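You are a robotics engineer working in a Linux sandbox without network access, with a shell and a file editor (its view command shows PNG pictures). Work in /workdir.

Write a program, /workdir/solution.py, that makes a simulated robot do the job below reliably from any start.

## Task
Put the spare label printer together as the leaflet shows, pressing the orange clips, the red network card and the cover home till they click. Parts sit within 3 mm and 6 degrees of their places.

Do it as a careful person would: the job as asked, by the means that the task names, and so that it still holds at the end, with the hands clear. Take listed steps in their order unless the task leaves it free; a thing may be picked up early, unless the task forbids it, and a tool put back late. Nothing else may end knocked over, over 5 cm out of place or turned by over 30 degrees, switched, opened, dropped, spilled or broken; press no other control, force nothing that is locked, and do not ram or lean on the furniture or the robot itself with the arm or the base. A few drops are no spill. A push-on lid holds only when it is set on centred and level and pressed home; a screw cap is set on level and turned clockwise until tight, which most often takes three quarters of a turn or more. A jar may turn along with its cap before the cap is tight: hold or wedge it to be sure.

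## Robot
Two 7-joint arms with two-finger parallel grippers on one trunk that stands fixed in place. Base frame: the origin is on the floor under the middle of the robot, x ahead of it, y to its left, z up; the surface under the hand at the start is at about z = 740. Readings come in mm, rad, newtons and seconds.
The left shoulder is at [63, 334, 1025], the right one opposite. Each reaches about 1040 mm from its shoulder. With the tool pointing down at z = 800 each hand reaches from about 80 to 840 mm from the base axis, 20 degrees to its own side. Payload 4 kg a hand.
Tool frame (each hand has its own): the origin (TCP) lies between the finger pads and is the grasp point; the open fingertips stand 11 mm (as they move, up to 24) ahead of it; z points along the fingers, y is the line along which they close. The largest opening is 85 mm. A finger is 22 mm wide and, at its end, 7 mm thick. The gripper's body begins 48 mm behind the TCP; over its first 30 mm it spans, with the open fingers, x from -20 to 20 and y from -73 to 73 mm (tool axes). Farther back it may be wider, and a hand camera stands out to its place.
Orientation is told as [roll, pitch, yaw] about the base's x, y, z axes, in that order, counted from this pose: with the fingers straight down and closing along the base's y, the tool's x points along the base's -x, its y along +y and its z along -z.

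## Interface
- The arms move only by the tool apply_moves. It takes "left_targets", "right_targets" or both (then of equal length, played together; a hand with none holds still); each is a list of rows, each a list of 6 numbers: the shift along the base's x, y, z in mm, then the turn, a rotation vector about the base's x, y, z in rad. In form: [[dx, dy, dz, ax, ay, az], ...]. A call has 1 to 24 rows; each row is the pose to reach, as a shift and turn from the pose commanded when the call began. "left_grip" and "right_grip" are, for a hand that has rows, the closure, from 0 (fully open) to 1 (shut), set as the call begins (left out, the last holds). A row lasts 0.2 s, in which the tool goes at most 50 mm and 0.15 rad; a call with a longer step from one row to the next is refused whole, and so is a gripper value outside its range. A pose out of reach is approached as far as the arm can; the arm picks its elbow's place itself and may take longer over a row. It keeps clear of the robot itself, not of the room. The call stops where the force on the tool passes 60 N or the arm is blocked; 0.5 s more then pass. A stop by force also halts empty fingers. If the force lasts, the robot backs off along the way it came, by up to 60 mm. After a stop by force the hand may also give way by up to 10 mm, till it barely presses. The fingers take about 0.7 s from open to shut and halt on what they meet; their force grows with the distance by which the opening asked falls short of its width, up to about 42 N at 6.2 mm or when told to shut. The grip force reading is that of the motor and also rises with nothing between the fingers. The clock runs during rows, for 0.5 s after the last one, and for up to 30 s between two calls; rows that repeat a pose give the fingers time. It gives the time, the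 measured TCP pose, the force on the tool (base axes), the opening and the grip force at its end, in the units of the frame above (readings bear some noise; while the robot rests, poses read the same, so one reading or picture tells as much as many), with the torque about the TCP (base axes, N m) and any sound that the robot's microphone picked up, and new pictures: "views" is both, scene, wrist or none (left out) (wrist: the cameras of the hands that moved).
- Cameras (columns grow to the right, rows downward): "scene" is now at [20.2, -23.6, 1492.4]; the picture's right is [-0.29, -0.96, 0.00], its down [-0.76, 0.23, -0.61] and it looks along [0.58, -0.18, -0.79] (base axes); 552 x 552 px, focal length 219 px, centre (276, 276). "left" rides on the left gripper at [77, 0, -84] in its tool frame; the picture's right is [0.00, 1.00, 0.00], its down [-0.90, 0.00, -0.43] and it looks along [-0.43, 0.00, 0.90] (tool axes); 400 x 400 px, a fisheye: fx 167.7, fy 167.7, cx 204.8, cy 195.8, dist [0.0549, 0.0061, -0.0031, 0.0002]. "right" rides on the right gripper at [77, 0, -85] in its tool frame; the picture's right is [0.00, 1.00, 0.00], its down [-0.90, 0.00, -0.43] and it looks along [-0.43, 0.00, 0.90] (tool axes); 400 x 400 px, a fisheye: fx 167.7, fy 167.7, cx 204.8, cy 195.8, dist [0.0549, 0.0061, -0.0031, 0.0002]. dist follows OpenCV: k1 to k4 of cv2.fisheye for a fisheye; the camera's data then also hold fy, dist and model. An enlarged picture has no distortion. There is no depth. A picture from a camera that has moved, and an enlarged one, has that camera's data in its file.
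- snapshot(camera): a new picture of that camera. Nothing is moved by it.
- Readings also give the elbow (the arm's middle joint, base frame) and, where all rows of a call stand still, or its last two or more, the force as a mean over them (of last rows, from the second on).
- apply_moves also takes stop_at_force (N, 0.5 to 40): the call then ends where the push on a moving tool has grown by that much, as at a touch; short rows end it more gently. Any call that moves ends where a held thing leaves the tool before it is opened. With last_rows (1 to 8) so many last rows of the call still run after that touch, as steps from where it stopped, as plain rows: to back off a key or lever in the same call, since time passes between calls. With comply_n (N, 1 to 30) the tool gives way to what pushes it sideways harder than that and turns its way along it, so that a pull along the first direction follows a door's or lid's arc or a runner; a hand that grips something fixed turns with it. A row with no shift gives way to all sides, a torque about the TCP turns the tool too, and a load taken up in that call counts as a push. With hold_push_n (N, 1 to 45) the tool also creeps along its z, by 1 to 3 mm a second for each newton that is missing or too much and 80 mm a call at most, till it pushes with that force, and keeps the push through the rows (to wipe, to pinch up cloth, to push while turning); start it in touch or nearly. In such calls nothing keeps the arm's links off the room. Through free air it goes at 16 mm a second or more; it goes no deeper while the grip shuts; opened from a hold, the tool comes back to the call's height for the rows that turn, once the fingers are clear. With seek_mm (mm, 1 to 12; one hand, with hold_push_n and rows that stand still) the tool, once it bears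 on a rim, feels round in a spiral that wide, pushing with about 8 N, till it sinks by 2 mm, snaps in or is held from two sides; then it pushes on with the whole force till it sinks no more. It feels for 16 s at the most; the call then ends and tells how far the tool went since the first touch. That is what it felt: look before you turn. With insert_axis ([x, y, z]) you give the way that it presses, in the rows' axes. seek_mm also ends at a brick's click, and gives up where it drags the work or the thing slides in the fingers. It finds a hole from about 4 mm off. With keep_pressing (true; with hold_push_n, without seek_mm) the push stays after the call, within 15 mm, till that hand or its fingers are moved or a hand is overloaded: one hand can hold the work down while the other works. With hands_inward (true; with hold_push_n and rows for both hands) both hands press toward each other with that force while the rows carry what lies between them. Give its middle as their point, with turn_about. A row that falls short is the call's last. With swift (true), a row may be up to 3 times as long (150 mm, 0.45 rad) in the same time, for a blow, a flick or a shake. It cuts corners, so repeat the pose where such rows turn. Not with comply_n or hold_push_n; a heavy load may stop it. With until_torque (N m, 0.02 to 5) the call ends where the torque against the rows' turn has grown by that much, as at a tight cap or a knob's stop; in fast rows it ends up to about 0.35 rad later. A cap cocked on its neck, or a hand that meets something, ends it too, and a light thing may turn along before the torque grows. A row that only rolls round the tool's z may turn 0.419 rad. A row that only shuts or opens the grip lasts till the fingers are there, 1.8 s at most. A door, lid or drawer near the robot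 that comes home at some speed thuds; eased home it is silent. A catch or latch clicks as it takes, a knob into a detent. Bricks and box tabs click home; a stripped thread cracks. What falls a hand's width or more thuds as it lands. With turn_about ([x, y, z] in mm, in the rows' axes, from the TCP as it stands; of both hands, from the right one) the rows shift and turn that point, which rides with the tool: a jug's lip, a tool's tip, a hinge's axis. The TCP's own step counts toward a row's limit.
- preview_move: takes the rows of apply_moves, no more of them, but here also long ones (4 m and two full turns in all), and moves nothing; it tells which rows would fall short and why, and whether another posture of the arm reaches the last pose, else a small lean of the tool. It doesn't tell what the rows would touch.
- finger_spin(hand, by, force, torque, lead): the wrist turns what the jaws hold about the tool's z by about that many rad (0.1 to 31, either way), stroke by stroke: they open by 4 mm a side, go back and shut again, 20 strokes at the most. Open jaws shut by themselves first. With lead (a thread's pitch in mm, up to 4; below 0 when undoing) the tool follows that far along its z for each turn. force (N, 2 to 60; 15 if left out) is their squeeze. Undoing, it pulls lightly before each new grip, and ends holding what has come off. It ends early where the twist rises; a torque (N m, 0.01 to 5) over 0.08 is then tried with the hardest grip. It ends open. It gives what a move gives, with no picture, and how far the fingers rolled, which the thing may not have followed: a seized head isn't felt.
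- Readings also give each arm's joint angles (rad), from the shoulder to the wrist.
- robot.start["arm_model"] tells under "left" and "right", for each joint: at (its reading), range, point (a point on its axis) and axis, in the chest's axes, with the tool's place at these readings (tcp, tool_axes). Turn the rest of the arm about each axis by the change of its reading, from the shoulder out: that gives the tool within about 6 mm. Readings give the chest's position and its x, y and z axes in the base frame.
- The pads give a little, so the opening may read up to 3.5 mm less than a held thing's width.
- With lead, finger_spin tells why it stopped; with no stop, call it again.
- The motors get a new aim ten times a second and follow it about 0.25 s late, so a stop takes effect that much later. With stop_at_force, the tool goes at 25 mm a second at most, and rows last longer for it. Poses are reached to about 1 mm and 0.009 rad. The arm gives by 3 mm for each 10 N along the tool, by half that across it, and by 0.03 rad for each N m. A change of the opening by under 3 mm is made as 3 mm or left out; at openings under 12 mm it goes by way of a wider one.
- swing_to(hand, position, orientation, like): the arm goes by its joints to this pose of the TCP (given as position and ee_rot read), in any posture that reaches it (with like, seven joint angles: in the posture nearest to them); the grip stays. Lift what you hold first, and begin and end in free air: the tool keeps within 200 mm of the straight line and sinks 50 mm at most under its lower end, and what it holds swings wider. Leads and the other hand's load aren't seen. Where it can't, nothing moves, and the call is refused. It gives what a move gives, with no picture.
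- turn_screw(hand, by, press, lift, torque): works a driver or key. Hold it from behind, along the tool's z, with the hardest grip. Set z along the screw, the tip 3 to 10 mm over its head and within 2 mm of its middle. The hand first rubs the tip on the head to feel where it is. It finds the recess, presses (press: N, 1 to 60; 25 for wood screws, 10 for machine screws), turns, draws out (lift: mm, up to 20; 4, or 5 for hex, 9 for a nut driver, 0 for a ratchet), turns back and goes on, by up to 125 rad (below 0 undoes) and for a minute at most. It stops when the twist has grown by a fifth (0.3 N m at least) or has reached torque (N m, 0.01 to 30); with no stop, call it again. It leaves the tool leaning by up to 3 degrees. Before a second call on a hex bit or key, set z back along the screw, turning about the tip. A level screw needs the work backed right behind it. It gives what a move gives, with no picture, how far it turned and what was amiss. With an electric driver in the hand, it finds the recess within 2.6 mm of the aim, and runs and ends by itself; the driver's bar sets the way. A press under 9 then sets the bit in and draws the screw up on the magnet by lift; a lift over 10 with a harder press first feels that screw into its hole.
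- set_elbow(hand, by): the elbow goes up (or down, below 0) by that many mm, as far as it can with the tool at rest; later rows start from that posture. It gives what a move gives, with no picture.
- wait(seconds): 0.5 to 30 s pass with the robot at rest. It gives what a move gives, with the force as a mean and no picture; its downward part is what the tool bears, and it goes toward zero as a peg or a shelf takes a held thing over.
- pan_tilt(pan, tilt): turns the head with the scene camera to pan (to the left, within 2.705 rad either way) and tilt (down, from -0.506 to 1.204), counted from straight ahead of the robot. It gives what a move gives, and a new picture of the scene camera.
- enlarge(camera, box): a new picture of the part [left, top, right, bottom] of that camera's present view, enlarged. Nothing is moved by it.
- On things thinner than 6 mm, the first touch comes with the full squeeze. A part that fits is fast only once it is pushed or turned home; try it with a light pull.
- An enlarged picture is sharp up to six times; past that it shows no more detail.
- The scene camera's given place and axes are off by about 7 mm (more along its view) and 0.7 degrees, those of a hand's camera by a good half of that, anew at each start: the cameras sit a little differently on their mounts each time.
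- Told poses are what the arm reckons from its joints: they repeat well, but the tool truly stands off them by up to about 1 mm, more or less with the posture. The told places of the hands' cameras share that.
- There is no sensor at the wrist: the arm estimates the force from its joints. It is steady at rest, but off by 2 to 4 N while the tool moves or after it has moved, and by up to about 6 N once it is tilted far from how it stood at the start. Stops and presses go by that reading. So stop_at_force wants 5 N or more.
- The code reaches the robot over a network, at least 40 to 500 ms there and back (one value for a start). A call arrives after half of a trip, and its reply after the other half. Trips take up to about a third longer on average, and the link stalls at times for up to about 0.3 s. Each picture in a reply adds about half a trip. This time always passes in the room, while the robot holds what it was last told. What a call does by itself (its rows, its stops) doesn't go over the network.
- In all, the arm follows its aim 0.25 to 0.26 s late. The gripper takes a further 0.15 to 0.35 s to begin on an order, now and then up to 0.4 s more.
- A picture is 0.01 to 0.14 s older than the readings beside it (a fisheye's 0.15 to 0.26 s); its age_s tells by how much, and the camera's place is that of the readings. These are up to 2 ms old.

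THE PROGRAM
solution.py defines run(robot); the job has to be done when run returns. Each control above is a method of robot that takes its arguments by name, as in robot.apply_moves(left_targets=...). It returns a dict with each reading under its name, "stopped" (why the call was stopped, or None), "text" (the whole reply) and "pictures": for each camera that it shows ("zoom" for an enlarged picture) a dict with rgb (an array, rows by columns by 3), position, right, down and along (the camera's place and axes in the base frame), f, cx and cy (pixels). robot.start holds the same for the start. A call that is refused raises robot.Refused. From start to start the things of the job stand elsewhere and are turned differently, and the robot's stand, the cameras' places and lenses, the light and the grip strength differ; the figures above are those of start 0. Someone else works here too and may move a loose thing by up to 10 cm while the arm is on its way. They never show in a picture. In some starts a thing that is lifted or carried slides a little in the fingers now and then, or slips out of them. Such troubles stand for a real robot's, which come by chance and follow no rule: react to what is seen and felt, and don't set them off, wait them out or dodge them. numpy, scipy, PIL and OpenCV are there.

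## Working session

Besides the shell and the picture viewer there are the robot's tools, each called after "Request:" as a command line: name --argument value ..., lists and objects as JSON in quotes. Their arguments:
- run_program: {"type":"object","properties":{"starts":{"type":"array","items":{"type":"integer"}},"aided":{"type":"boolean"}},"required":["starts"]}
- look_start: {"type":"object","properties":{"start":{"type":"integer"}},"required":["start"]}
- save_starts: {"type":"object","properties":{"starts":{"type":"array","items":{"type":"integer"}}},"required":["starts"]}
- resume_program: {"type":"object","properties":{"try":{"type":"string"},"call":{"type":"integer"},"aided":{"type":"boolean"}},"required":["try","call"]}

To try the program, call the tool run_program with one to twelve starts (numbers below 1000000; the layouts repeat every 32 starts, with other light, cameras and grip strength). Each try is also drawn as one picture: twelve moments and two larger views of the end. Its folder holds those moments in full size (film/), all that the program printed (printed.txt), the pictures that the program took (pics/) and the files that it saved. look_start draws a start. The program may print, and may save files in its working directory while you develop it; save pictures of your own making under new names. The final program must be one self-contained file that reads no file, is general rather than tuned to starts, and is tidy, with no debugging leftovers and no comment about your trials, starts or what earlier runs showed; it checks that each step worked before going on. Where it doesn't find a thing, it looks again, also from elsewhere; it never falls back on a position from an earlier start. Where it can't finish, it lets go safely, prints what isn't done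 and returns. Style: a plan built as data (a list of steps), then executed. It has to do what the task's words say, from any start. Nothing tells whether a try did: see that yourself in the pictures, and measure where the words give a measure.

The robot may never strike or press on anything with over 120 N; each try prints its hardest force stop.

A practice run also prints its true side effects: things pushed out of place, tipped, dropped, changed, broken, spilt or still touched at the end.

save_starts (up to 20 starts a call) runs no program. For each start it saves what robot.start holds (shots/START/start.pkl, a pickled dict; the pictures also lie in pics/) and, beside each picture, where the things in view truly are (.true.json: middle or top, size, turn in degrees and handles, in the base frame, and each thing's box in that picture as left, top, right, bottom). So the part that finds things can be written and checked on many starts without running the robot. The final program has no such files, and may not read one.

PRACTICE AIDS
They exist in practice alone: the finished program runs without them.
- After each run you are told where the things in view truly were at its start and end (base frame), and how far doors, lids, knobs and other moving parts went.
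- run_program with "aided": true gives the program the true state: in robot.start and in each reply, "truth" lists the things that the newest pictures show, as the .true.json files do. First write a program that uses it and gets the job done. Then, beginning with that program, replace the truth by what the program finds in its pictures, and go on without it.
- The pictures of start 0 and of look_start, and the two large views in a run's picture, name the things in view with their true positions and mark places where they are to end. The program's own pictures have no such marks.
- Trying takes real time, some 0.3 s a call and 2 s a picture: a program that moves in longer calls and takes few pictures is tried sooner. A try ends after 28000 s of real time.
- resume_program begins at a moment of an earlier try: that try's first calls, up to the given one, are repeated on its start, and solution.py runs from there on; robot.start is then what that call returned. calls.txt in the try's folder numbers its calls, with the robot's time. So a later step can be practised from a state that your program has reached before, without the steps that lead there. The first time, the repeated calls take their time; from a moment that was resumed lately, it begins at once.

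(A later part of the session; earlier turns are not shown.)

```bash
cd /workdir; cat src/a_geom.py src/b_shapes.py
```

```text
import copy
import functools
import itertools
from collections import Counter, namedtuple

import cv2
import numpy as np
from scipy import ndimage
from scipy.spatial import cKDTree
from scipy.spatial.transform import Rotation

# ---------------------------------------------------------------------------
# Geometry: poses are 4 x 4 matrices, lengths are in mm
# ---------------------------------------------------------------------------
UP = np.array([0.0, 0.0, 1.0])
HAND_DOWN = np.diag([-1.0, 1.0, -1.0])


def rot(vector):
    return Rotation.from_rotvec(np.array(vector, float)).as_matrix()


def rotvec(matrix):
    return Rotation.from_matrix(matrix).as_rotvec()


def rot_x(degrees):
    return rot([np.radians(degrees), 0, 0])


def rot_y(degrees):
    return rot([0, np.radians(degrees), 0])


def rot_z(degrees):
    return rot([0, 0, np.radians(degrees)])


def pose(position=(0, 0, 0), rotation=None):
    matrix = np.eye(4)
    matrix[:3, 3] = position
    if rotation is not None:
        matrix[:3, :3] = rotation
    return matrix


def inv(frame):
    return pose(-frame[:3, :3].T @ frame[:3, 3], frame[:3, :3].T)


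def carry(frame, points):
    return np.asarray(points, float) @ frame[:3, :3].T + frame[:3, 3]


def shifted(frame, by):
    return pose(frame[:3, 3] + by, frame[:3, :3])


def unit(vectors):
    return vectors / np.maximum(np.linalg.norm(vectors, axis=-1, keepdims=True), 1e-9)


def gap(a, b):
    """The distance (mm) and the angle (degrees) between two poses."""
    return (np.linalg.norm(a[:3, 3] - b[:3, 3]),
            np.degrees(np.linalg.norm(rotvec(a[:3, :3] @ b[:3, :3].T))))


def heading(vector):
    return np.degrees(np.arctan2(vector[1], vector[0]))


def between(a, b, share):
    turn = rot(share * rotvec(b[:3, :3] @ a[:3, :3].T))
    return pose(a[:3, 3] + share * (b[:3, 3] - a[:3, 3]), turn @ a[:3, :3])


# ---------------------------------------------------------------------------
# Shapes: unions of convex prisms
# ---------------------------------------------------------------------------
class Prism:
    """A convex outline drawn out along one axis; a rounded one has no lengthwise edges."""

    def __init__(self, colour, outline, axis, low, high, rounded=False):
        outline = np.array(outline, float)
        count = len(outline)
        across = [i for i in range(3) if i != axis]
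        corners = np.zeros((2, count, 3))
        corners[:, :, across] = outline
        corners[0, :, axis], corners[1, :, axis] = sorted((low, high))
        along = np.eye(3)[axis]
        sides = unit(np.cross(np.roll(corners[0], -1, 0) - corners[0], along))
        sides *= np.sign(sides[0] @ (corners[0, 0] - corners[0].mean(0)))
        self.colour, self.rounded = colour, rounded
        self.corners = corners.reshape(-1, 3)
        self.normals = np.vstack([sides, -along, along])
        self.offsets = (self.normals @ self.corners.T).max(1)
        self.faces = [corners[[0, 0, 1, 1], [i, (i + 1) % count, (i + 1) % count, i]]
                      for i in range(count)] + [corners[0], corners[1]]
        self.edges = []
        for i in range(count):
            j = (i + 1) % count
            self.edges.append((corners[0, i], corners[0, j], sides[i], -along, False))
            self.edges.append((corners[1, i], corners[1, j], sides[i], along, False))
            self.edges.append((corners[0, j], corners[1, j], sides[i], sides[j], rounded))


def box(colour, x, y, z):
    return Prism(colour, [(x[0], y[0]), (x[1], y[0]), (x[1], y[1]), (x[0], y[1])], 2, *z)


def rod(colour, axis, centre, radius, span, sides=16):
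    angles = (np.arange(sides) + 0.5) * 2 * np.pi / sides
    outline = np.c_[np.cos(angles), np.sin(angles)] * radius * (1 + 3.3 / sides ** 2) + centre
    return Prism(colour, outline, axis, *span, rounded=True)


def half(size, middle=0.0):
    return middle - size / 2, middle + size / 2


class Shape:
    """Prisms, with points sampled along their edges and over their surface."""

    def __init__(self, prisms, edge_step=2.0, skin_step=3.0):
        self.prisms = prisms
        self.corners = np.vstack([p.corners for p in prisms])
        self.low, self.high = self.corners.min(0), self.corners.max(0)
        self.middle = (self.low + self.high) / 2
        self.radius = float(np.linalg.norm(self.corners - self.middle, axis=1).max())
        rows = []
        for index, prism in enumerate(prisms):
            for a, b, first, second, outline_only in prism.edges:
                length = np.linalg.norm(b - a)
                count = max(1, round(length / edge_step)) if length > 0.7 else 0
                for share in (np.arange(count) + 0.5) / max(count, 1):
                    rows.append(np.r_[a + share * (b - a), (b - a) / length, first, second, outline_only, index])
        rows = np.array(rows)
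        rows = rows[self.real_edges(rows[:, :3], rows[:, 6:9], rows[:, 9:12], rows[:, 13].astype(int))]
        self.edge_points, self.edge_ways = rows[:, :3], rows[:, 3:6]
        self.edge_normals = rows[:, 6:9], rows[:, 9:12]
        self.outline_only, self.edge_prism = rows[:, 12] > 0, rows[:, 13].astype(int)
        skin = [np.c_[points, np.tile(np.r_[normal, index, area], (len(points), 1))]
                for index, prism in enumerate(prisms)
                for face, normal in zip(prism.faces, prism.normals)
                for points, area in [face_points(face, normal, prism, skin_step)]]
        skin = np.vstack(skin)
        skin = skin[self.distance(skin[:, :3] + 0.02 * skin[:, 3:6]) > 0]
        self.skin, self.skin_normals, self.skin_areas = skin[:, :3], skin[:, 3:6], skin[:, 7]
        self.skin_colours = np.array([prisms[int(i)].colour for i in skin[:, 6]])

    def real_edges(self, points, first, second, owners):
        """Which edge points are neither buried nor on a flush joint between prisms of one colour."""
        colours = np.array([p.colour for p in self.prisms] + [""])
        probes = []
        for way in (first + second, first - second, second - first):
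            spots = points + 0.1 * unit(way)
            inside = np.array([(spots @ p.normals.T - p.offsets).max(1) < 0 for p in self.prisms])
            probes.append(colours[np.where(inside.any(0), inside.argmax(0), -1)])
        out, left, right = (probe != "" for probe in probes)
        flush = ~out & (left != right) & (np.where(left, probes[1], probes[2]) == colours[owners])
        return ~(flush | (out & left & right) | (out & ((first * second).sum(1) > 0.8)))

    def distance(self, points):
        """How far points lie outside (a lower bound; negative inside)."""
        return np.min([(points @ p.normals.T - p.offsets).max(1) for p in self.prisms], axis=0)

    def hides(self, eye, points, slack=0.6):
        """Which of the points the shape hides from the eye."""
        rays = points - eye
        reach = 1 - slack / np.linalg.norm(rays, axis=1)
        hidden = np.zeros(len(points), bool)
        for prism in self.prisms:
            rate = prism.normals @ rays.T
            rate[np.abs(rate) < 1e-9] = 1e-9
            where = (prism.offsets - 0.02 - prism.normals @ eye)[:, None] / rate
            enter = np.where(rate < 0, where, 0).max(0)
            hidden |= enter < np.minimum(np.where(rate > 0, where, 1).min(0), reach)
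        return hidden

    def visible_edges(self, eye):
        rays = eye - self.edge_points
        first, second = ((n * rays).sum(1) > 0 for n in self.edge_normals)
        chosen = np.flatnonzero(np.where(self.outline_only, first != second, first | second))
        return chosen[~self.hides(eye, self.edge_points[chosen])]


def face_points(face, normal, prism, step):
    """A grid of points on one face of a prism, and the area that each stands for."""
    u = unit(face[1] - face[0])
    v = np.cross(normal, u)
    ticks, area = [], 1.0
    for way in (u, v):
        low, high = ((face - face[0]) @ way).min(), ((face - face[0]) @ way).max()
        count = max(1, round((high - low) / step)) if high - low > 0.7 else 0
        ticks.append(low + (np.arange(count) + 0.5) * (high - low) / max(count, 1))
        area *= (high - low) / max(count, 1)
    points = face[0] + (ticks[0][:, None, None] * u + ticks[1][None, :, None] * v).reshape(-1, 3)
    return points[(points @ prism.normals.T - prism.offsets).max(1) < 1e-3], area


# ---------------------------------------------------------------------------
# The things of the job. Printer axes: x to its right, y to its rear, z up.
# Each part is drawn the way it sits in the printer.
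# ---------------------------------------------------------------------------
PRINT = 0.05
FLOOR = 12.0


def mirrored(span, side):
    return tuple(sorted((side * span[0], side * span[1])))


def walls(colour, x, y, z, thickness=3.0):
    inner = (x[0] + thickness, x[1] - thickness)
    return [box(colour, (x[0], inner[0]), y, z), box(colour, (inner[1], x[1]), y, z),
            box(colour, inner, (y[0], y[0] + thickness), z), box(colour, inner, (y[1] - thickness, y[1]), z)]


def base_prisms():
    prisms = [box("grey", half(168), half(208), (3.6, FLOOR)),
              box("grey", half(152), (96, 104), (FLOOR, 43)),
              box("grey", half(160), (96, 99.7), (43, 50.4)),
              box("grey", half(72), (-104, -97.8), (FLOOR, 23.2)),
              rod("green", 2, (65.1, -92.2), 7.3, (42, 44.5), 20),
              rod("yellow", 0, (-37.6, 31.5), 7, (-65.6, -60.5)),
              box("dark", (-76, -65.6), (-42.7, -30.2), (FLOOR, 37)),
              *walls("dark", half(19.2, -62), half(43.2, 50), (FLOOR, 29.2)),
              *walls("dark", half(25.3, 62), half(57.3, 50), (FLOOR, 35.2))]
    for side in (-1, 1):
        fork = half(13.9, 46 * side)
        prisms += [box("grey", mirrored((76, 84), side), (-79.3, 104), (FLOOR, 43)),
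                   box("grey", mirrored((76, 80), side), (-75.5, 96), (43, 50.4)),
                   box("grey", mirrored((44.8, 84), side), (-104, -79.3), (FLOOR, 42)),
                   box("grey", mirrored((36, 44.8), side), (-104, -97.6), (FLOOR, 29.2)),
                   box("grey", mirrored((36, 44.8), side), (-86.3, -79.3), (FLOOR, 29.2)),
                   box("dark", fork, (-65, -57.55), (FLOOR, 44.3)),
                   box("dark", fork, (-57.55, -50.7), (FLOOR, 28.5)),
                   box("dark", fork, (-50.7, -43.2), (FLOOR, 44.3)),
                   rod("dark", 2, (33 * side, -20), 5.8, (FLOOR, 40), 12),
                   rod("steel", 2, (33 * side, -20), 2.45, (40, 54), 8),
                   rod("dark", 0, (50 + 22 * side, 25.8), 4.8, half(49.6), 12),
                   *walls("dark", half(23.2, 36.5 * side), half(67.3, 50), (FLOOR, 20.2))]
    return prisms


BASE = Shape(base_prisms(), 3.0, 6.0)
BOARD = Shape([box("wood", half(160), half(250), (0, 7))]
              + [box("wood", half(50), half(4.5, y), (7, 12)) for y in (-110, -90)]
              + [box("wood", half(60), half(6, y), (7, 12)) for y in (57, 93)], 5.0, 8.0)
LEAFLET = Shape([Prism("sheet", [(-96.5, 1), (53, 265), (96.5, 1)], 0, -210, 210)], 8.0, 14.0)
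ROLLER = Shape([rod("dark", 0, (0, 0), 7.9, half(71.2)), rod("grey", 0, (0, 0), 8.7, (-65.2, -60.1)),
                rod("steel", 0, (0, 0), 2.95, (-60.1, -35.6), 10), rod("steel", 0, (0, 0), 2.95, (35.6, 59.5), 10)],
               1.5, 2.5)
CLIP = Shape([Prism("orange", [(-14.4, 6.6), (14.4, 6.6), (14.4, 15.2), (14.05, 16.05), (13.2, 16.4), (-13.2, 16.4),
                               (-14.05, 16.05), (-14.4, 15.2)], 0, *half(19.8), rounded=True),
              *walls("skirt", half(19.8), half(28.8), (0, 6.6), 2.6)], 1.0, 2.5)
HEAD = Shape([box("steel", half(82), (9.4, 25), (0, 5.8)), box("steel", half(60), (-25, 9.4), (0, 5.8)),
              box("green", half(43.8), half(15.8, 5), (5.8, 21.4)),
              box("pine", half(56), (-22, -10.1), (5.8, 5.8 + PRINT))]
             + [rod("bore", 2, (x, 17.05), 3.1, (-PRINT, 5.8 + PRINT), 12) for x in (-33.1, 33.1)], 1.5, 3.0)
BAR = Shape([box("dark", half(87.8), half(9.9), (0.6, 22.4)),
             Prism("steel", [(-4.95, 22.4), (4.95, 22.4), (4.95, 26.2), (4.4, 27.5), (3.2, 28), (-3.2, 28),
                             (-4.4, 27.5), (-4.95, 26.2)], 0, *half(87.2), rounded=True)], 1.5, 3.0)
ROLL = Shape([rod("paper", 0, (0, 0), 29, half(52), 32), rod("bore", 0, (0, 0), 13.4, half(52 + 2 * PRINT))], 2.0, 4.0)
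GUIDE = Shape([box("blue", (-8, 8), half(60), (0, 12)),
               Prism("blue", [(-30, 12), (30, 12), (30, 42), (18, 54), (-18, 54), (-30, 42)], 0, -8, -2)], 1.5, 3.0)
CARD = Shape([box("red", half(12), half(36), (0, 51.7)), box("yellow", half(12 + 2 * PRINT), half(28), (0.8, 8.8))],
             1.2, 2.5)
BATTERY = Shape([box(colour, half(18), half(50), z) for colour, z in
                 (("dark", (0, 39.8)), ("yellow", (39.8, 50)), ("dark", (50, 55.2)))], 1.5, 3.0)
COVER = Shape([box("teal", half(167.4), half(182.4), (0, 45.5)), box("teal", half(54.2), half(15.4), (45.5, 62.2))]
              + [box("pane", half(99.8), half(44.8, y), (45.5, 45.5 + PRINT)) for y in (-50, 50)], 3.0, 7.0)


def fingertip(opening):
    """How far the fingertips stand ahead of the TCP."""
    return 11 + 0.94 * (np.sqrt(57.15 ** 2 - (opening / 2 - 4.9) ** 2) - 43.04)


def link(a, b, width, depth):
    a, b = np.array(a, float), np.array(b, float)
    along = unit(b - a) * width / 2
    side = along[::-1] * [1, -1]
    return Prism("hand", [a - along + side, b + along + side, b + along - side, a - along - side], 0, *half(depth))


HAND_BODY = [Prism("hand", [(-20, -47), (20, -47), (43, -80), (38, -97), (-38, -97), (-43, -80)], 0, -19, 19),
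             rod("hand", 2, (0, 0), 39, (-150, -95), 10), rod("hand", 2, (0, 0), 47, (-340, -150), 10),
             box("hand", (-55, -30), half(34), (-126, -84)), box("hand", (40, 84), half(92), (-180, -126))]
HAND_CAMERA = box("hand", (40, 101), half(28), (-126, -81))


@functools.lru_cache(maxsize=None)
def hand_shape(opening, with_camera=True):
    inner, tip = opening / 2, fingertip(opening)
    prisms = HAND_BODY + [HAND_CAMERA] * with_camera
    for side in (-1, 1):
        flip = np.array([side, 1])
        back = [(inner + 7.5, tip - 6), (inner + 11, tip - 6), (inner + 13.7, tip - 13),
                (inner + 13.7, tip - 40), (inner + 7.5, tip - 40)]
        knuckle = [(inner + 1, tip - 37.5), (inner + 14, tip - 37.5), (inner + 33, tip - 45),
                   (inner + 33, tip - 56), (inner + 1, tip - 52)]
        prisms += [box("pad", half(22), mirrored((inner, inner + 7.5), side), (tip - 37.5, tip)),
                   Prism("finger", back * flip, 0, *half(15)), Prism("finger", knuckle * flip, 0, *half(28)),
                   link(flip * (inner + 26, tip - 52), flip * (63, -70 - opening / 4), 14, 15),
                   link(flip * (inner + 7.5, tip - 46), flip * (13, -85), 13, 38)]
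    return Shape(prisms, 4.0, 7.0)
```

```bash
cd /workdir; cat src/c1_view.py src/c2_kinds.py
```

```text
# ---------------------------------------------------------------------------
# Pictures, and fitting shapes to the edges in them
# ---------------------------------------------------------------------------
class View:
    """A picture with its camera; mount is the camera's true pose seen from its told pose."""

    def __init__(self, picture, mount=None):
        self.rgb = picture["rgb"]
        axes = np.array([picture["right"], picture["down"], picture["along"]], float).T
        self.told = pose(picture["position"], Rotation.from_matrix(axes).as_matrix())
        self.mount = np.eye(4) if mount is None else mount
        self.focal = picture["f"]
        self.centre = np.array([picture["cx"], picture["cy"]]) - 0.5
        self.bend = picture["dist"] if picture.get("model") == "fisheye" else None
        self.tones = cv2.GaussianBlur(np.log(self.rgb.astype(np.float32) + 20), (0, 0), 0.7)
        self.logs = np.log(cv2.GaussianBlur(self.rgb.astype(np.float32), (0, 0), 1.0) + 4)
        self.screens, self.bench, self.shares = [], None, None
        self.coloured = functools.lru_cache(maxsize=4)(functools.partial(colour_shares, self))

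    @property
    def frame(self):
        return self.told @ self.mount

    @property
    def eye(self):
        return self.frame[:3, 3]

    def pixels(self, local):
        if self.bend is None:
            return self.centre + self.focal * local[..., :2] / np.maximum(local[..., 2:], 1.0)
        off = np.linalg.norm(local[..., :2], axis=-1, keepdims=True) + 1e-9
        angle = np.arctan2(off, local[..., 2:])
        bent = angle * (1 + sum(k * angle ** (2 * i + 2) for i, k in enumerate(self.bend)))
        return self.centre + self.focal * bent * local[..., :2] / off

    def project(self, points):
        return self.pixels(carry(inv(self.frame), points))

    def rays(self, pixels):
        flat = (np.asarray(pixels, float) - self.centre) / self.focal
        if self.bend is not None:
            bent = np.linalg.norm(flat, axis=-1, keepdims=True) + 1e-9
            angle = bent
            for _ in range(6):
                angle = bent / (1 + sum(k * angle ** (2 * i + 2) for i, k in enumerate(self.bend)))
            flat = flat / bent * np.tan(np.minimum(angle, 1.5))
        return unit(np.concatenate([flat, np.ones_like(flat[..., :1])], -1)) @ self.frame[:3, :3].T

    def ground(self, pixels, height):
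        rays = self.rays(pixels)
        return self.eye + rays * (height - self.eye[2]) / np.minimum(rays[..., 2:], -1e-3)

    def shows(self, pixels, margin=2):
        return np.all((pixels >= margin) & (pixels <= np.array(self.rgb.shape[1::-1]) - 1 - margin), axis=-1)

    def screened(self, points, screens=()):
        """Which of the points lie behind the view's own screens, or the given (shape, pose) pairs."""
        hidden = np.zeros(len(points), bool)
        for shape, frame in (*self.screens, *screens):
            back = inv(frame)
            hidden |= shape.hides(carry(back, self.eye), carry(back, points))
        return hidden


def sample(image, pixels):
    flat = pixels.reshape(len(pixels), -1, 2).astype(np.float32)
    values = cv2.remap(image, flat[..., 0], flat[..., 1], cv2.INTER_LINEAR, borderMode=cv2.BORDER_REPLICATE)
    return values.reshape(pixels.shape[:-1] + image.shape[2:])


class Trace:
    """The visible edge points of a shape in one view, and the picture's edges near each."""

    def __init__(self, view, shape, frame, reach, screens=()):
        chosen = shape.visible_edges(carry(inv(frame), view.eye))
        world = carry(frame, shape.edge_points[chosen])
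        pixels = view.project(world)
        keep = view.shows(pixels, 4)
        keep[keep] = ~view.screened(world[keep], screens)
        chosen, world, pixels = chosen[keep], world[keep], pixels[keep]
        ways = view.project(world + 0.5 * shape.edge_ways[chosen] @ frame[:3, :3].T) - pixels
        self.view, self.chosen, self.points, self.pixels = view, chosen, shape.edge_points[chosen], pixels
        self.normals = unit(ways)[:, ::-1] * [1, -1]
        self.scale = 1 / np.linalg.norm(
            np.cross(view.rays(pixels + self.normals), world - view.eye), axis=1)
        self.peaks, self.strengths = np.zeros((2, len(chosen), 4))
        if len(chosen):
            self.find_peaks(unit(ways), int(np.clip(reach * np.median(self.scale), 3, 40)) + 2)

    def find_peaks(self, ways, span):
        steps = np.arange(-span, span + 1.0)
        line = self.pixels[:, None] + steps[None, :, None] * self.normals[:, None]
        profile = sum(sample(self.view.tones, line + k * ways[:, None]) for k in (-2, -1, 0, 1, 2)) / 5
        slope = np.linalg.norm(profile[:, 2:] - profile[:, :-2], axis=2)
        before, here, after = slope[:, :-2], slope[:, 1:-1], slope[:, 2:]
        height = np.where((here > before) & (here >= after) & self.view.shows(line[:, 2:-2]), here, 0)
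        place = steps[2:-2] + 0.5 * (before - after) / np.minimum(before - 2 * here + after, -1e-6)
        best = np.argsort(-height, axis=1)[:, :4]
        self.peaks = np.take_along_axis(place, best, 1)
        height = np.take_along_axis(height, best, 1)
        self.strengths = np.clip((height - 0.04) / 0.25, 0, 1)

    def offsets(self, frame, mount=None):
        """How far (pixels) each point has moved along its normal, with the shape at this pose."""
        camera = self.view.frame if mount is None else self.view.told @ mount
        moved = self.view.pixels(carry(inv(camera) @ frame, self.points))
        return ((moved - self.pixels) * self.normals).sum(1)

    def pull(self, offsets, width):
        """Each point's miss (mm) from its likeliest edge, and the trust in that edge."""
        miss = (self.peaks - offsets[:, None]) / self.scale[:, None]
        spread = np.maximum(width, 0.7 / self.scale)[:, None]
        trust = self.strengths * np.exp(-0.5 * (miss / spread) ** 2)
        best = trust.argmax(1)[:, None]
        return np.take_along_axis(miss, best, 1)[:, 0], np.take_along_axis(trust, best, 1)[:, 0]


def settle(measure, count, prior, widths):
    """Robust least squares over count numbers that start at zero.

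    measure(values) gives the offsets of each trace; prior holds the numbers' expected spread.
    Returns the numbers, and the share of the edge points that found their edge.
    """
    values = np.zeros(count)
    support = 0.0
    for width in widths:
        traces = measure(values, width)
        if not sum(len(t.points) for t, _ in traces):
            return values, 0.0
        start = values.copy()
        base = [offsets(start) for _, offsets in traces]
        slopes = [np.stack([(offsets(start + 1e-2 * step) - zero) / (1e-2 * t.scale) for step in np.eye(count)], 1)
                  for (t, offsets), zero in zip(traces, base)]
        for _ in range(6):
            matrix, vector = np.diag(1 / prior ** 2), -values / prior ** 2
            trusts = []
            for (trace, _), zero, slope in zip(traces, base, slopes):
                miss, trust = trace.pull(zero + trace.scale * (slope @ (values - start)), width)
                weight = trust / max(width, 0.5) ** 2 / 4
                matrix += slope.T @ (weight[:, None] * slope)
                vector += slope.T @ (weight * miss)
                trusts.append(trust)
            values += np.linalg.solve(matrix, vector)
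        support = np.concatenate(trusts).mean()
    return values, support


def nudged(frame, pivot, values, axes=np.eye(3)):
    """The pose shifted by values[:3] (mm) and turned by values[3:] (degrees) about the pivot."""
    return pose(pivot + axes @ values[:3], rot(axes @ np.radians(values[3:6]))) @ shifted(frame, -pivot)


ON_BENCH = np.array([8, 8, 0.01, 0.01, 0.01, 10])
ANY_WAY = np.array([8, 8, 8, 10, 10, 10.0])


def fit(views, shape, frame, freedom=ON_BENCH, widths=(2.0, 1.0, 0.5, 0.4), screens=(), axes=np.eye(3), pivot=None):
    """Refine a shape's pose on the edges in the views; gives the pose and its support (0 to 1).

    freedom holds how far it may be expected to shift along and turn about the axes, at the pivot.
    """
    placed = functools.partial(nudged, frame, carry(frame, shape.middle) if pivot is None else pivot, axes=axes)

    def measure(values, width):
        traces = [Trace(v, shape, placed(values), 2.5 * width, screens) for v in views]
        return [(t, lambda x, t=t: t.offsets(placed(x))) for t in traces]

    values, support = settle(measure, 6, np.asarray(freedom, float), widths)
    return placed(values), support


def fit_mount(views, shape, frame, mount, widths, screens=()):
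    """Refine both a shape's pose on the bench and the camera's mount, from views taken all round it."""
    pivot = carry(frame, shape.middle)

    def remounted(values):
        return mount @ pose(values[6:9], rot(np.radians(values[9:])))

    def measure(values, width):
        for view in views:
            view.mount = remounted(values)
        traces = [Trace(v, shape, nudged(frame, pivot, values), 2.5 * width, screens) for v in views]
        return [(t, lambda x, t=t: t.offsets(nudged(frame, pivot, x), remounted(x))) for t in traces]

    values, support = settle(measure, 12, np.r_[ON_BENCH, 4, 4, 8, 0.6, 0.6, 0.6], widths)
    for view in views:
        view.mount = remounted(values)
    return nudged(frame, pivot, values), remounted(values), support


# ---------------------------------------------------------------------------
# What is known of each kind of thing
# ---------------------------------------------------------------------------
BENCH = 740.0
X, Y, Z = np.eye(3)
HALF_TURN = [np.eye(3), rot_z(180)]
NO_TURN = [np.eye(3)]

# marks: the colours that give it away; rests: which of its axes may point up, the usual one first;
# turns: the turns that leave it the same; grips: (closing axis, spans of the block that the pads may take)
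Kind = namedtuple("Kind", "name shape marks rests turns grips")
KINDS = {kind.name: kind for kind in (
    Kind("leaflet", LEAFLET, ("pale",), [Z], NO_TURN, []),
    Kind("base", BASE, ("pale", "dark"), [Z], NO_TURN, []),
    Kind("board", BOARD, ("wood",), [Z], NO_TURN, []),
    Kind("cover", COVER, ("teal",), [Z], HALF_TURN,
         [(1, (half(54), half(16), (46, 62))), (0, (half(54), half(16), (46, 62)))]),
    Kind("roll", ROLL, ("pale",), [Z, X], [rot_x(spin) @ flip for spin in range(0, 360, 15) for flip in HALF_TURN],
         [(0, (half(52), half(40), half(44))), (1, (half(52), half(58), half(8))), (2, (half(52), half(8), half(58)))]),
    Kind("guide", GUIDE, ("blue",), [Z, X, (-0.973, 0, -0.231), Y, -Y], NO_TURN,
         [(1, ((-8, -2), half(60), (0, 42))), (0, ((-8, -2), half(50), (16, 54))), (2, ((-8, -2), half(36), (0, 54)))]),
    Kind("card", CARD, ("red",), [X, Z, -Z, Y], HALF_TURN,
         [(axis, (half(12), half(36), (0, 52))) for axis in (1, 0, 2)]),
    Kind("head", HEAD, ("green",), [Z, -Z, (0, 0.577, -0.817), (0, -0.79, -0.613)], NO_TURN,
         [(axis, (half(44), half(16, 5), (6, 21.4))) for axis in (1, 0)] + [(0, (half(60), (-25, 9), (0, 6)))]),
    Kind("clip", CLIP, ("orange",), [Z, -Z, X, Y], HALF_TURN,
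         [(axis, (half(20), half(29), (0, 16.5))) for axis in (0, 1, 2)]),
    Kind("roller", ROLLER, ("dark",), [Z], NO_TURN, [(1, (half(70), half(16), half(8)))]),
    Kind("battery", BATTERY, ("dark",), [Z, X, Y, -Z], HALF_TURN,
         [(axis, (half(18), half(50), (0, 55.5))) for axis in (1, 0, 2)]),
    Kind("bar", BAR, ("dark", "pale"), [Z, Y, -Z], HALF_TURN,
         [(axis, (half(88), half(10), (0, 28))) for axis in (1, 2)]))}


class Thing:
    def __init__(self, kind, frame):
        self.kind, self.shape, self.frame = kind, kind.shape, frame
        self.seated = False

    @property
    def middle(self):
        return carry(self.frame, self.shape.middle)


def upright(up):
    """The smallest turn that brings a direction to point up."""
    axis = np.cross(up, UP)
    angle = np.arctan2(np.linalg.norm(axis), up[2])
    return rot(angle * (unit(axis) if np.linalg.norm(axis) > 1e-6 else X))


def resting(shape, turn, place, level):
    """The pose with this turn that has the shape's middle over a place and its lowest point at a level."""
    origin = np.r_[place[:2], 0] - turn @ shape.middle
    origin[2] = level - (shape.corners @ turn[2]).min()
    return pose(origin, turn)
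```

```bash
cd /workdir; cat src/c3_sight.py src/d_arm.py
```

```text
# ---------------------------------------------------------------------------
# Colours, and finding things by them
# ---------------------------------------------------------------------------
# Measured against the bench top: hue (degrees), saturation and brightness, then the spreads of
# saturation, of the colour across its hue, and of brightness
COLOURS = {"bench": (-159, 0.27, -0.1, 0.04, 0.025, 0.3), "wood": (-52, 0.37, 0.0, 0.055, 0.035, 0.35),
           "orange": (-52, 0.9, -0.3, 0.25, 0.09, 0.45), "red": (-4, 0.85, -0.4, 0.28, 0.08, 0.4),
           "blue": (138, 0.78, -0.6, 0.18, 0.08, 0.4), "yellow": (-77, 0.85, -0.4, 0.25, 0.15, 0.4),
           "green": (-151, 0.75, -0.4, 0.22, 0.09, 0.4), "teal": (169, 0.54, -0.8, 0.11, 0.05, 0.35),
           "dark": (170, 0.1, -1.15, 0.13, 0.08, 0.33), "pale": (-52, 0.01, 0.2, 0.07, 0.06, 0.45)}
SEEN_AS = {"grey": ("pale", "dark"), "steel": ("pale", "dark"), "paper": ("pale",), "sheet": ("pale", "dark", "teal"),
           "pine": ("green",), "skirt": ("orange",), "pane": ("teal",), "bore": ("dark", "wood", "pale")}
SURE, LIKELY = 0.42, 0.25
NEUTRAL = np.array([0.25, 0.1])
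AREA_LOW, AREA_HIGH, CELL = np.array([200, -1000]), np.array([1100, 300]), 3.0


def chroma(logs):
    return logs[..., [0, 2]] - logs[..., 1:2]


def bench_colour(views):
    """The commonest colour (as logarithms) that the views show."""
    logs = np.vstack([view.logs[::6, ::6].reshape(-1, 3) for view in views])
    counts, *edges = np.histogram2d(*chroma(logs).T, bins=60, range=[(-0.75, 0.45), (-0.6, 0.6)])
    greenish = np.where(edges[0][1:, None] < -0.12, cv2.GaussianBlur(counts, (0, 0), 1.0), 0)
    peak = np.unravel_index(greenish.argmax(), counts.shape)
    near = np.linalg.norm(chroma(logs) - [edges[0][peak[0]] + 0.01, edges[1][peak[1]] + 0.01], axis=1) < 0.06
    return np.median(logs[near], axis=0)


def colour_shares(view, names):
    """For each pixel, the chance that it has one of these colours."""
    if view.shares is None:
        logs = view.logs - view.bench.astype(np.float32)
        flat, level = chroma(logs) - NEUTRAL.astype(np.float32), logs.mean(2)
        odds = {}
        for name, (hue, saturation, brightness, *spreads) in COLOURS.items():
            along, across = (flat @ rot_z(hue)[:2, :2].astype(np.float32)).transpose(2, 0, 1)
            misses = (along - saturation, across, level - brightness)
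            odds[name] = (1 + sum((m / s) ** 2 for m, s in zip(misses, spreads)) / 8) ** -5.5 / float(np.prod(spreads))
        total = sum(odds.values())
        view.shares = {name: (value / total).astype(np.float16) for name, value in odds.items()}
    return sum(view.shares[name].astype(np.float32) for name in names)


class Patches:
    """A sample of the surface of a shape as one view shows it, with the colours to be expected."""

    def __init__(self, view, shape, frame, screens=(), count=200):
        eye = carry(inv(frame), view.eye)
        chosen = np.flatnonzero((unit(eye - shape.skin) * shape.skin_normals).sum(1) > 0.15)
        share = min(1.0, count / max(len(chosen), 1))
        chosen = np.random.default_rng(0).permutation(chosen)[:count]
        chosen = chosen[~shape.hides(eye, shape.skin[chosen], 0.02)]
        self.view, self.points, self.colours = view, carry(frame, shape.skin[chosen]), shape.skin_colours[chosen]
        self.areas = shape.skin_normals[chosen] @ frame[:3, :3].T * shape.skin_areas[chosen, None] / share
        self.open = ~view.screened(self.points, screens)

    def agreement(self, shifts):
        """For each shift of the shape, as solid angles: what shows its own colour, what is in view, the whole."""
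        points = self.points + shifts[:, None]
        rays, pixels = self.view.eye - points, self.view.project(points)
        whole = (rays * self.areas).sum(2) / (rays ** 2).sum(2) ** 1.5
        seen = whole * self.open * self.view.shows(pixels)
        good = np.zeros(len(shifts))
        for colour in np.unique(self.colours):
            mine = self.colours == colour
            good += (sample(self.view.coloured(SEEN_AS.get(colour, (colour,))), pixels[:, mine]) * seen[:, mine]).sum(1)
        return good, seen.sum(1), whole.sum(1)


def likeness(views, shape, frame, screens, least):
    """The share of the shape's surface that shows its own colours; less if under the least share is in view."""
    good, seen, whole = np.sum([Patches(v, shape, frame, screens, 500).agreement(np.zeros((1, 3))) for v in views], 0)
    return float(good[0] / max(seen[0], least * whole[0] / len(views), 1e-9))


def apartness(views, shape, frame, screens):
    """The share of the rim round the shape that shows bare bench or board, where no known thing is."""
    bare, count = 40.0, 50.0
    for view in views:
        reach = int(5 * view.focal / np.linalg.norm(view.eye - carry(frame, shape.middle))) + 3
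        own = [(shape, frame)]
        rim = silhouettes(view, own, reach) & ~silhouettes(view, [*own, *view.screens, *screens], 3)
        bare, count = bare + view.coloured(("bench", "wood"))[rim].sum(), count + rim.sum()
    return float(bare / count)


def lattice(reach, first=X, second=Y, count=7):
    ticks = np.linspace(-reach, reach, count)
    return (ticks[:, None, None] * first + ticks[None, :, None] * second).reshape(-1, 3)


def best_shift(views, shape, frame, shifts, screens=()):
    """The shift with which the shape best covers its colours, as (merit, pose)."""
    good, seen, _ = np.sum([Patches(v, shape, frame, screens).agreement(shifts) for v in views], axis=0)
    merit = good - (1 + (shape.radius / 150) ** 2) * (seen - good)
    return merit.max(), shifted(frame, shifts[merit.argmax()])


def screens_of(things):
    """The things that may hide another, as (shape, pose) pairs."""
    return [(thing.shape, thing.frame) for thing in things if thing.kind.name != "board"]


def silhouettes(view, screens, margin=2):
    """Which pixels the (shape, pose) pairs cover."""
    mask = np.zeros(view.rgb.shape[:2], np.uint8)
    for shape, frame in screens:
        for prism in shape.prisms:
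            local = carry(inv(view.frame) @ frame, prism.corners)
            if local[:, 2].max() > 10:
                pixels = np.clip(view.pixels(local), -2e4, 2e4).round().astype(np.int32)
                cv2.fillConvexPoly(mask, cv2.convexHull(pixels), 1)
    return cv2.dilate(mask, np.ones((2 * margin + 1,) * 2, np.uint8)) > 0


def from_above(view, image, level):
    """An image of the view, laid out on the bench's grid at this height."""
    cells = np.array([[0, CELL, AREA_LOW[0]], [CELL, 0, AREA_LOW[1]], [0, 0, level], [0, 0, 1]])
    lens = np.array([[view.focal, 0, view.centre[0]], [0, view.focal, view.centre[1]], [0, 0, 1]])
    size = ((AREA_HIGH - AREA_LOW) / CELL).astype(int)[::-1]
    return cv2.warpPerspective(image, lens @ inv(view.frame)[:3] @ cells, tuple(size),
                               flags=cv2.INTER_LINEAR | cv2.WARP_INVERSE_MAP)


def bench_extent(views):
    """The cells of the grid that lie on the bench top."""
    green = np.max([from_above(view, view.coloured(("bench",)), BENCH) for view in views], axis=0) > 0.7
    cells = cv2.findNonZero(cv2.erode(green.astype(np.uint8), np.ones((7, 7), np.uint8)))
    return cv2.fillConvexPoly(np.zeros(green.shape, np.uint8), cv2.convexHull(cells), 1) > 0


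def seeds(kind, views, known, area, storeys):
    """Points over the area where the kind's colours show apart from the known things, likeliest first.

    Each storey is a list of heights that are judged together.
    """
    if not views:
        return []
    extent = np.sort(kind.shape.high - kind.shape.low)
    layers = []
    for view in views:
        open_pixels = (~silhouettes(view, view.screens + screens_of(known))).astype(np.float32)
        layers.append(cv2.blur(np.dstack([view.coloured(kind.marks) * open_pixels, open_pixels]), (3, 3)))
    area = area & (AREA_LOW[0] + CELL * np.arange(len(area))[:, None] > 650 * (kind.name == "leaflet"))

    def warmth(height):
        votes = sum(from_above(view, layer, BENCH + height) for view, layer in zip(views, layers))
        return cv2.GaussianBlur((area * votes[..., 0] / (votes[..., 1] + 0.3)) ** 2, (0, 0), extent[1] / 4 / CELL)

    heat = np.dstack([sum(map(warmth, heights)) for heights in storeys])
    span = int(extent[2] / CELL) | 1
    peaks = np.argwhere((heat == ndimage.maximum_filter(heat, (span, span, 7))) & (heat > 0.02))
    return [np.r_[AREA_LOW + CELL * peak[:2], BENCH + storeys[peak[2]][0]]
            for peak in sorted(peaks, key=lambda p: -heat[tuple(p)])]


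def best_views(views, shape, place, screens, count):
    """The views that show most of what may stand at a place."""
    points = place + lattice(0.6 * shape.radius, count=5)
    shown = np.array([(v.shows(v.project(points)) & ~v.screened(points, screens)).mean() for v in views])
    merit = shown / np.sqrt([np.linalg.norm(v.eye - place) for v in views])
    return [views[i] for i in np.argsort(-merit)[:count] if shown[i] > 0.4 * shown.max()]


def neighbours(things, place, reach):
    return [t for t in things if np.linalg.norm((t.middle - place)[:2]) < t.shape.radius + reach]


def support_level(place, known):
    """The height of what a thing at this place stands on."""
    for thing in known:
        top = {"board": 7.0, "base": FLOOR}.get(thing.kind.name)
        if top and np.all(np.abs(carry(inv(thing.frame), np.r_[place[:2], BENCH])[:2]) < thing.shape.high[:2]):
            return BENCH + top
    return BENCH


def guesses(kind, views, place, level, rests, screens):
    """The poses about a place that best cover the kind's colours."""
    shape, found = kind.shape, []
    for up in rests:
        turn = upright(up)
        twofold = any(np.allclose(turn @ same @ turn.T, rot_z(180), atol=0.01) for same in kind.turns)
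        yaws = range(-120, -59, 10) if kind.name == "leaflet" else range(0, 180 if twofold else 360, 15)
        ring = [best_shift(views, shape, resting(shape, rot_z(yaw) @ turn, place, level),
                           lattice(0.5 * shape.radius), screens) for yaw in yaws]
        found += [here for i, here in enumerate(ring) if here[0] >= max(ring[i - 1][0], ring[(i + 1) % len(ring)][0])]
    for _, frame in sorted(found, key=lambda item: -item[0])[:2 + len(rests)]:
        for step in (6.0, 2.0, 0.7)[:2 + (shape.radius > 100)]:
            turned = [nudged(frame, carry(frame, shape.middle), np.r_[0, 0, 0, 0, 0, k * step]) for k in (-1, 0, 1)]
            _, frame = max((best_shift(views, shape, f, lattice(step / 36 * shape.radius), screens) for f in turned),
                           key=lambda item: item[0])
        yield frame


def judge(views, shape, frame, freedom, widths, screens, least=0.6, **how):
    """Fit a pose to the edges; gives a score (0 to 1) for edges and colours together, and the pose."""
    frame, support = fit(views, shape, frame, freedom, widths, screens, **how)
    return support * likeness(views, shape, frame, screens, least), frame


def refine(kind, views, frame, screens, widths=(2.0, 1.0, 0.5, 0.4)):
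    """Fit a resting thing; it is taken to lean or lie higher only where that fits clearly better."""
    score, level = judge(views, kind.shape, frame, (8, 8, 0.6, 0.01, 0.01, 10), widths, screens)
    if not kind.grips:
        return score, level
    free_score, free = judge(views, kind.shape, level, (8, 8, 4, 5, 5, 10), (2.0, *widths[-4:]), screens)
    return (free_score, squared(kind, free)) if free_score > 1.12 * score else (score, level)


def squared(kind, frame):
    """The pose of a round part with the spin about its axis taken out."""
    if kind.name in ("roller", "roll") and abs(frame[2, 0]) < 0.9:
        return frame @ pose(rotation=upright(unit(frame[2, :3] * [0, 1, 1])).T)
    return frame


def search(kind, views, known, area, rests, wanted=1):
    """What looks like the kind, as (score, pose), the best first."""
    found = []
    heights = [height for height in (6, 18, 34) if height < np.max(kind.shape.high - kind.shape.low)]
    for *place, _ in seeds(kind, views, known, area, [heights])[:10]:
        if sum(score > SURE for score, _ in found) >= wanted:
            break
        level = support_level(place, known)
        middle = np.r_[place, level + 10]
        screens = screens_of(neighbours(known, middle, kind.shape.radius + 70))
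        chosen = best_views(views, kind.shape, middle, screens, 4 if kind.grips else 8)
        if chosen:
            widths = [w for w in (16.0, 12.0, 8.0, 4.0) if w < kind.shape.radius / 15] + [2.0, 1.0, 0.5, 0.4]
            score, frame = max((refine(kind, chosen, frame, screens, widths)
                                for frame in guesses(kind, chosen, place, level, rests, screens)), key=lambda f: f[0])
            if all(gap(frame, other)[0] > 15 for _, other in found):
                found.append((score * apartness(chosen, kind.shape, frame, screens), frame))
    return sorted(found, key=lambda item: -item[0])


def changes(view, earlier):
    """The view with its colours faded wherever it looks as in an earlier one from the same place."""
    pixels = np.indices(view.rgb.shape[:2]).T.swapaxes(0, 1)[..., ::-1]
    before = sample(earlier.logs, earlier.project(view.ground(pixels, BENCH + 30)))
    around = np.ones((3, 3), np.uint8)
    excess = np.maximum(view.logs - cv2.dilate(before, around), cv2.erode(before, around) - view.logs).max(2)
    weight = np.clip(cv2.GaussianBlur(excess, (0, 0), 1.0) / 0.12, 0.1, 1)
    faded = copy.copy(view)
    faded.coloured = functools.lru_cache(maxsize=8)(lambda names: view.coloured(names) * weight)
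    return faded


@functools.lru_cache(maxsize=None)
def attitudes(name):
    """Turns about 25 degrees apart that leave no way of lying untried."""
    same = KINDS[name].turns + [rot_x(spin) for spin in range(0, 360, 15) if name == "roller"]
    kept, taken = [], np.zeros((0, 9))
    for turn in Rotation.random(4000, random_state=0).as_matrix():
        if np.all(taken @ turn.ravel() < 1 + 2 * np.cos(np.radians(25))):
            kept.append(turn)
            taken = np.vstack([taken, (turn @ same).reshape(-1, 9)])
    return kept


def block(reach, count):
    return np.array(list(itertools.product(np.linspace(-reach, reach, count), repeat=3)))


def look_alikes(shape, frame):
    """The pose, and the poses turned end for end that fill the same box."""
    return [frame] + [nudged(frame, carry(frame, shape.middle), np.r_[0, 0, 0, 180 * axis], frame[:3, :3])
                      for axis in np.eye(3)]


def search_tumbled(kind, views, known, places):
    """What looks like the kind lying any way up at the places, as (score, pose), the best first."""
    shape, found = kind.shape, []
    for place in places:
        screens = screens_of(neighbours(known, place, shape.radius + 70))
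        chosen = best_views(views, shape, place, screens, 4)
        if not chosen:
            continue
        tried = [best_shift(chosen, shape, pose(place - turn @ shape.middle, turn), block(0.35 * shape.radius, 5), ())
                 for turn in attitudes(kind.name)]
        fits = []
        for _, frame in sorted(tried, key=lambda item: -item[0])[:10]:
            for step in (12, 8, 5, 3):
                turned = [nudged(frame, carry(frame, shape.middle), np.r_[0, 0, 0, step * axis])
                          for axis in (0 * X, X, -X, Y, -Y, Z, -Z)]
                _, frame = max((best_shift(chosen, shape, f, block(step / 80 * shape.radius, 3), screens)
                                for f in turned), key=lambda item: item[0])
            fits.append(judge(chosen, shape, frame, ANY_WAY, (4.0, 3.0, 2.0, 1.0, 0.5, 0.4), screens))
        score, frame = max((judge(chosen, shape, other, ANY_WAY, (3.0, 2.0, 1.0, 0.5, 0.4), screens)
                            for other in look_alikes(shape, max(fits, key=lambda item: item[0])[1])),
                           key=lambda item: item[0])
        found.append((score * apartness(chosen, shape, frame, screens), squared(kind, frame)))
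        if found[-1][0] > SURE:
            break
    return sorted(found, key=lambda item: -item[0])


def clutter_in(views, known, area):
    """Points that no view shows to be free, where some view shows what is none of the known things."""
    points = []
    layers = []
    for view in views:
        bare = view.coloured(("bench",)) > 0.5
        strange = ~bare & ~silhouettes(view, view.screens + [(t.shape, t.frame) for t in known], 6)
        layers.append(np.dstack([bare, strange]).astype(np.float32))
    for height in range(3, 40, 6):
        bare, strange = np.max([from_above(v, layer, BENCH + height) for v, layer in zip(views, layers)], 0).T > 0.7
        taken = cv2.morphologyEx((strange & ~bare & area.T).astype(np.uint8), cv2.MORPH_OPEN, np.ones((3, 3)))
        cells = np.argwhere(taken.T)
        points.append(np.c_[AREA_LOW + CELL * cells, np.full(len(cells), BENCH + height)])
    return np.vstack(points)


# ---------------------------------------------------------------------------
# One arm with its gripper and camera
# ---------------------------------------------------------------------------
FULL_OPENING = 85.0
ROW_MM, ROW_RAD = 45.0, 0.14


class Trouble(Exception):
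    """A step went wrong; the message says what was seen or felt."""


class Arm:
    def __init__(self, robot, side):
        self.robot, self.side = robot, side
        self.reading = robot.start
        self.sounds, self.moved = "", False
        self.mount = np.eye(4)
        self.wide_picture = robot.start["pictures"][side]
        self.bench, self.load = None, None
        self.camera_on_tool = inv(self.tool) @ View(self.wide_picture).told
        model = robot.start["arm_model"][side]
        points = np.array(model["point"] + [model["tcp"]]) + robot.start["chest position"]
        self.shoulder = np.r_[points[0, :2], points[1, 2]]
        self.lengths = np.linalg.norm(np.diff(points[[1, 3, 5, 7]], axis=0), axis=1)
        self.limits = np.array(model["range"])
        self.signs, turned = np.zeros(7), np.eye(3)
        for joint, (axis, angle) in enumerate(zip(np.array(model["axis"]), model["at"])):
            self.signs[joint] = np.sign((turned.T @ axis)[1 if joint % 2 else 2])
            turned = rot(axis * angle) @ turned
        self.tool_at_zero = turned.T @ self.tool[:3, :3]

    # -- readings ----------------------------------------------------------
    @property
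    def tool(self):
        turn = Rotation.from_euler("xyz", self.reading[self.side + "_ee_rot"]).as_matrix()
        return pose(self.reading[self.side + "_position"], turn @ HAND_DOWN)

    @property
    def opening(self):
        return self.reading[self.side + "_opening"]

    @property
    def force(self):
        return np.array(self.reading.get(self.side + "_mean force", self.reading[self.side + "_wrist_force"]))

    def call(self, control, **arguments):
        self.reading, self.moved = getattr(self.robot, control)(**arguments), control != "wait"
        self.sounds += str(self.reading.get("heard", ""))
        if "left the tool" in (self.reading["stopped"] or "") and self.load:
            raise Trouble(f"the {self.load.thing.kind.name} slipped out of the fingers")
        return self.reading["stopped"]

    # -- reach ---------------------------------------------------------------
    def posture(self, tools):
        """Joint angles, elbow up, for an array of tool poses; NaN where the wrist is too far."""
        upper, fore, hand = self.lengths
        wrist = tools[:, :3, 3] - hand * tools[:, :3, 2] - self.shoulder
        span = np.linalg.norm(wrist, axis=1)
        with np.errstate(invalid="ignore"):
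            elbow = np.arccos((span ** 2 - upper ** 2 - fore ** 2) / (2 * upper * fore))
        swing = np.arctan2(wrist[:, 1], wrist[:, 0])
        lean = np.arccos(wrist[:, 2] / span) - np.arctan2(fore * np.sin(elbow), upper + fore * np.cos(elbow))
        forearm = Rotation.from_euler("ZY", np.c_[swing, np.nan_to_num(lean + elbow)]).as_matrix()
        rest = forearm.transpose(0, 2, 1) @ tools[:, :3, :3] @ self.tool_at_zero.T
        return self.signs * np.c_[swing, lean, 0 * swing, elbow, np.arctan2(rest[:, 1, 2], rest[:, 0, 2]),
                                  np.arccos(np.clip(rest[:, 2, 2], -1, 1)), np.arctan2(rest[:, 2, 1], -rest[:, 2, 0])]

    def ease(self, tools):
        """How far (rad) the joints stay inside their comfortable range; negative out of reach."""
        joints = self.posture(np.reshape(tools, (-1, 4, 4)))
        room = np.minimum(joints - self.limits[:, 0], self.limits[:, 1] - joints) - [1, 0.2, 0, 0.15, 1.2, 0.1, 0.25]
        room[:, 5] = np.minimum(room[:, 5], np.abs(joints[:, 5]) - 0.15)
        return np.nan_to_num(room.min(1), nan=-1.0)

    def polar(self, tool):
        """A pose as bearing, radius and height about the shoulder, the hand's lean, and its spin."""
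        offset = tool[:3, 3] - self.shoulder
        bearing = heading(offset)
        local = rot_z(-bearing) @ tool[:3, :3]
        axis = np.cross(-UP, local[:, 2])
        lean = unit(axis) * np.arctan2(np.linalg.norm(axis), -local[2, 2])
        spin = heading(rot(-lean) @ local[:, 0])
        joint = np.degrees(self.posture(tool[None])[0, 6] * self.signs[6])
        if abs(spin + joint) > 180:
            spin -= 360 * np.sign(spin + joint)
        return np.r_[bearing, np.hypot(*offset[:2]), tool[2, 3], lean[:2], spin]

    def from_polar(self, numbers):
        bearing, radius, height, lean_x, lean_y, spin = numbers
        turn = rot_z(bearing) @ rot([lean_x, lean_y, 0]) @ rot_z(spin + 180) @ HAND_DOWN
        return pose(rot_z(bearing) @ [radius, 0, height] + self.shoulder * [1, 1, 0], turn)

    def arc(self, start, end):
        """Poses from start to end round the shoulder, the wrist turning the way that its stops allow."""
        a, b = self.polar(start), self.polar(end)
        length = np.abs(b - a) @ [0.2, 0.02, 0.02, 7, 7, 0.13]
        return [self.from_polar(a + (b - a) * share) for share in np.linspace(0, 1, int(length) + 3)[1:]]

    # -- moves -----------------------------------------------------------------
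    def follow(self, path, step=ROW_MM, turn=ROW_RAD, rest=1, **options):
        """Move the tool through the poses; gives the reason if it was stopped."""
        poses = [self.tool]
        for target in path:
            start = poses[-1]
            distance, angle = gap(start, target)
            count = max(1, int(np.ceil(max(distance / step, np.radians(angle) / turn))))
            poses += [between(start, target, (i + 1) / count) for i in range(count)]
        poses += [poses[-1]] * rest
        for first in range(0, len(poses) - 1, 24):
            origin = poses[first]
            rows = [np.r_[p[:3, 3] - origin[:3, 3], rotvec(p[:3, :3] @ origin[:3, :3].T)].tolist()
                    for p in poses[first + 1:first + 25]]
            stopped = self.call("apply_moves", **{self.side + "_targets": rows}, **options)
            if stopped:
                return stopped
        return None

    def swing(self, tool):
        angles = Rotation.from_matrix(tool[:3, :3] @ HAND_DOWN).as_euler("xyz")
        return self.call("swing_to", hand=self.side, position=tool[:3, 3].tolist(), orientation=angles.tolist(),
                         like=self.posture(tool[None])[0].tolist())

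    def set_fingers(self, opening):
        closure = float(np.clip(1 - opening / FULL_OPENING, 0, 1))
        return self.call("apply_moves", **{self.side + "_targets": [[0.0] * 6], self.side + "_grip": closure})

    def press(self, force, **options):
        """Push straight down with this force."""
        return self.call("apply_moves", **{self.side + "_targets": [[0.0] * 6] * 12},
                         hold_push_n=force, insert_axis=[0, 0, -1], **options)

    # -- camera ----------------------------------------------------------------
    def enlarge(self, frame_box):
        """An enlarged picture, taken at rest; the camera's place is reckoned from the tool's."""
        if self.moved:
            self.call("wait", seconds=0.5)
        view = View(self.robot.enlarge(camera=self.side, box=list(map(float, frame_box)))["pictures"]["zoom"], self.mount)
        view.told[:3, 3] = carry(self.tool, self.camera_on_tool[:3, 3])
        view.tool, view.bench = self.tool, self.bench
        view.screens = [(hand_shape(round(self.opening), False), self.tool)]
        return view

    def pixels_of(self, points, tool=None):
        """Where points fall in the camera's wide picture, with the tool here or at the given pose."""
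        camera = (self.tool if tool is None else tool) @ self.camera_on_tool @ self.mount
        return View(self.wide_picture).pixels(carry(inv(camera), points))

    def close_up(self, points, margin=6):
        """An enlarged picture that holds the points."""
        pixels = self.pixels_of(points)
        low = np.clip(pixels.min(0) - margin, 55, 310)
        high = np.clip(pixels.max(0) + margin, low + 30, 350)
        return self.enlarge([*low, *high])
```

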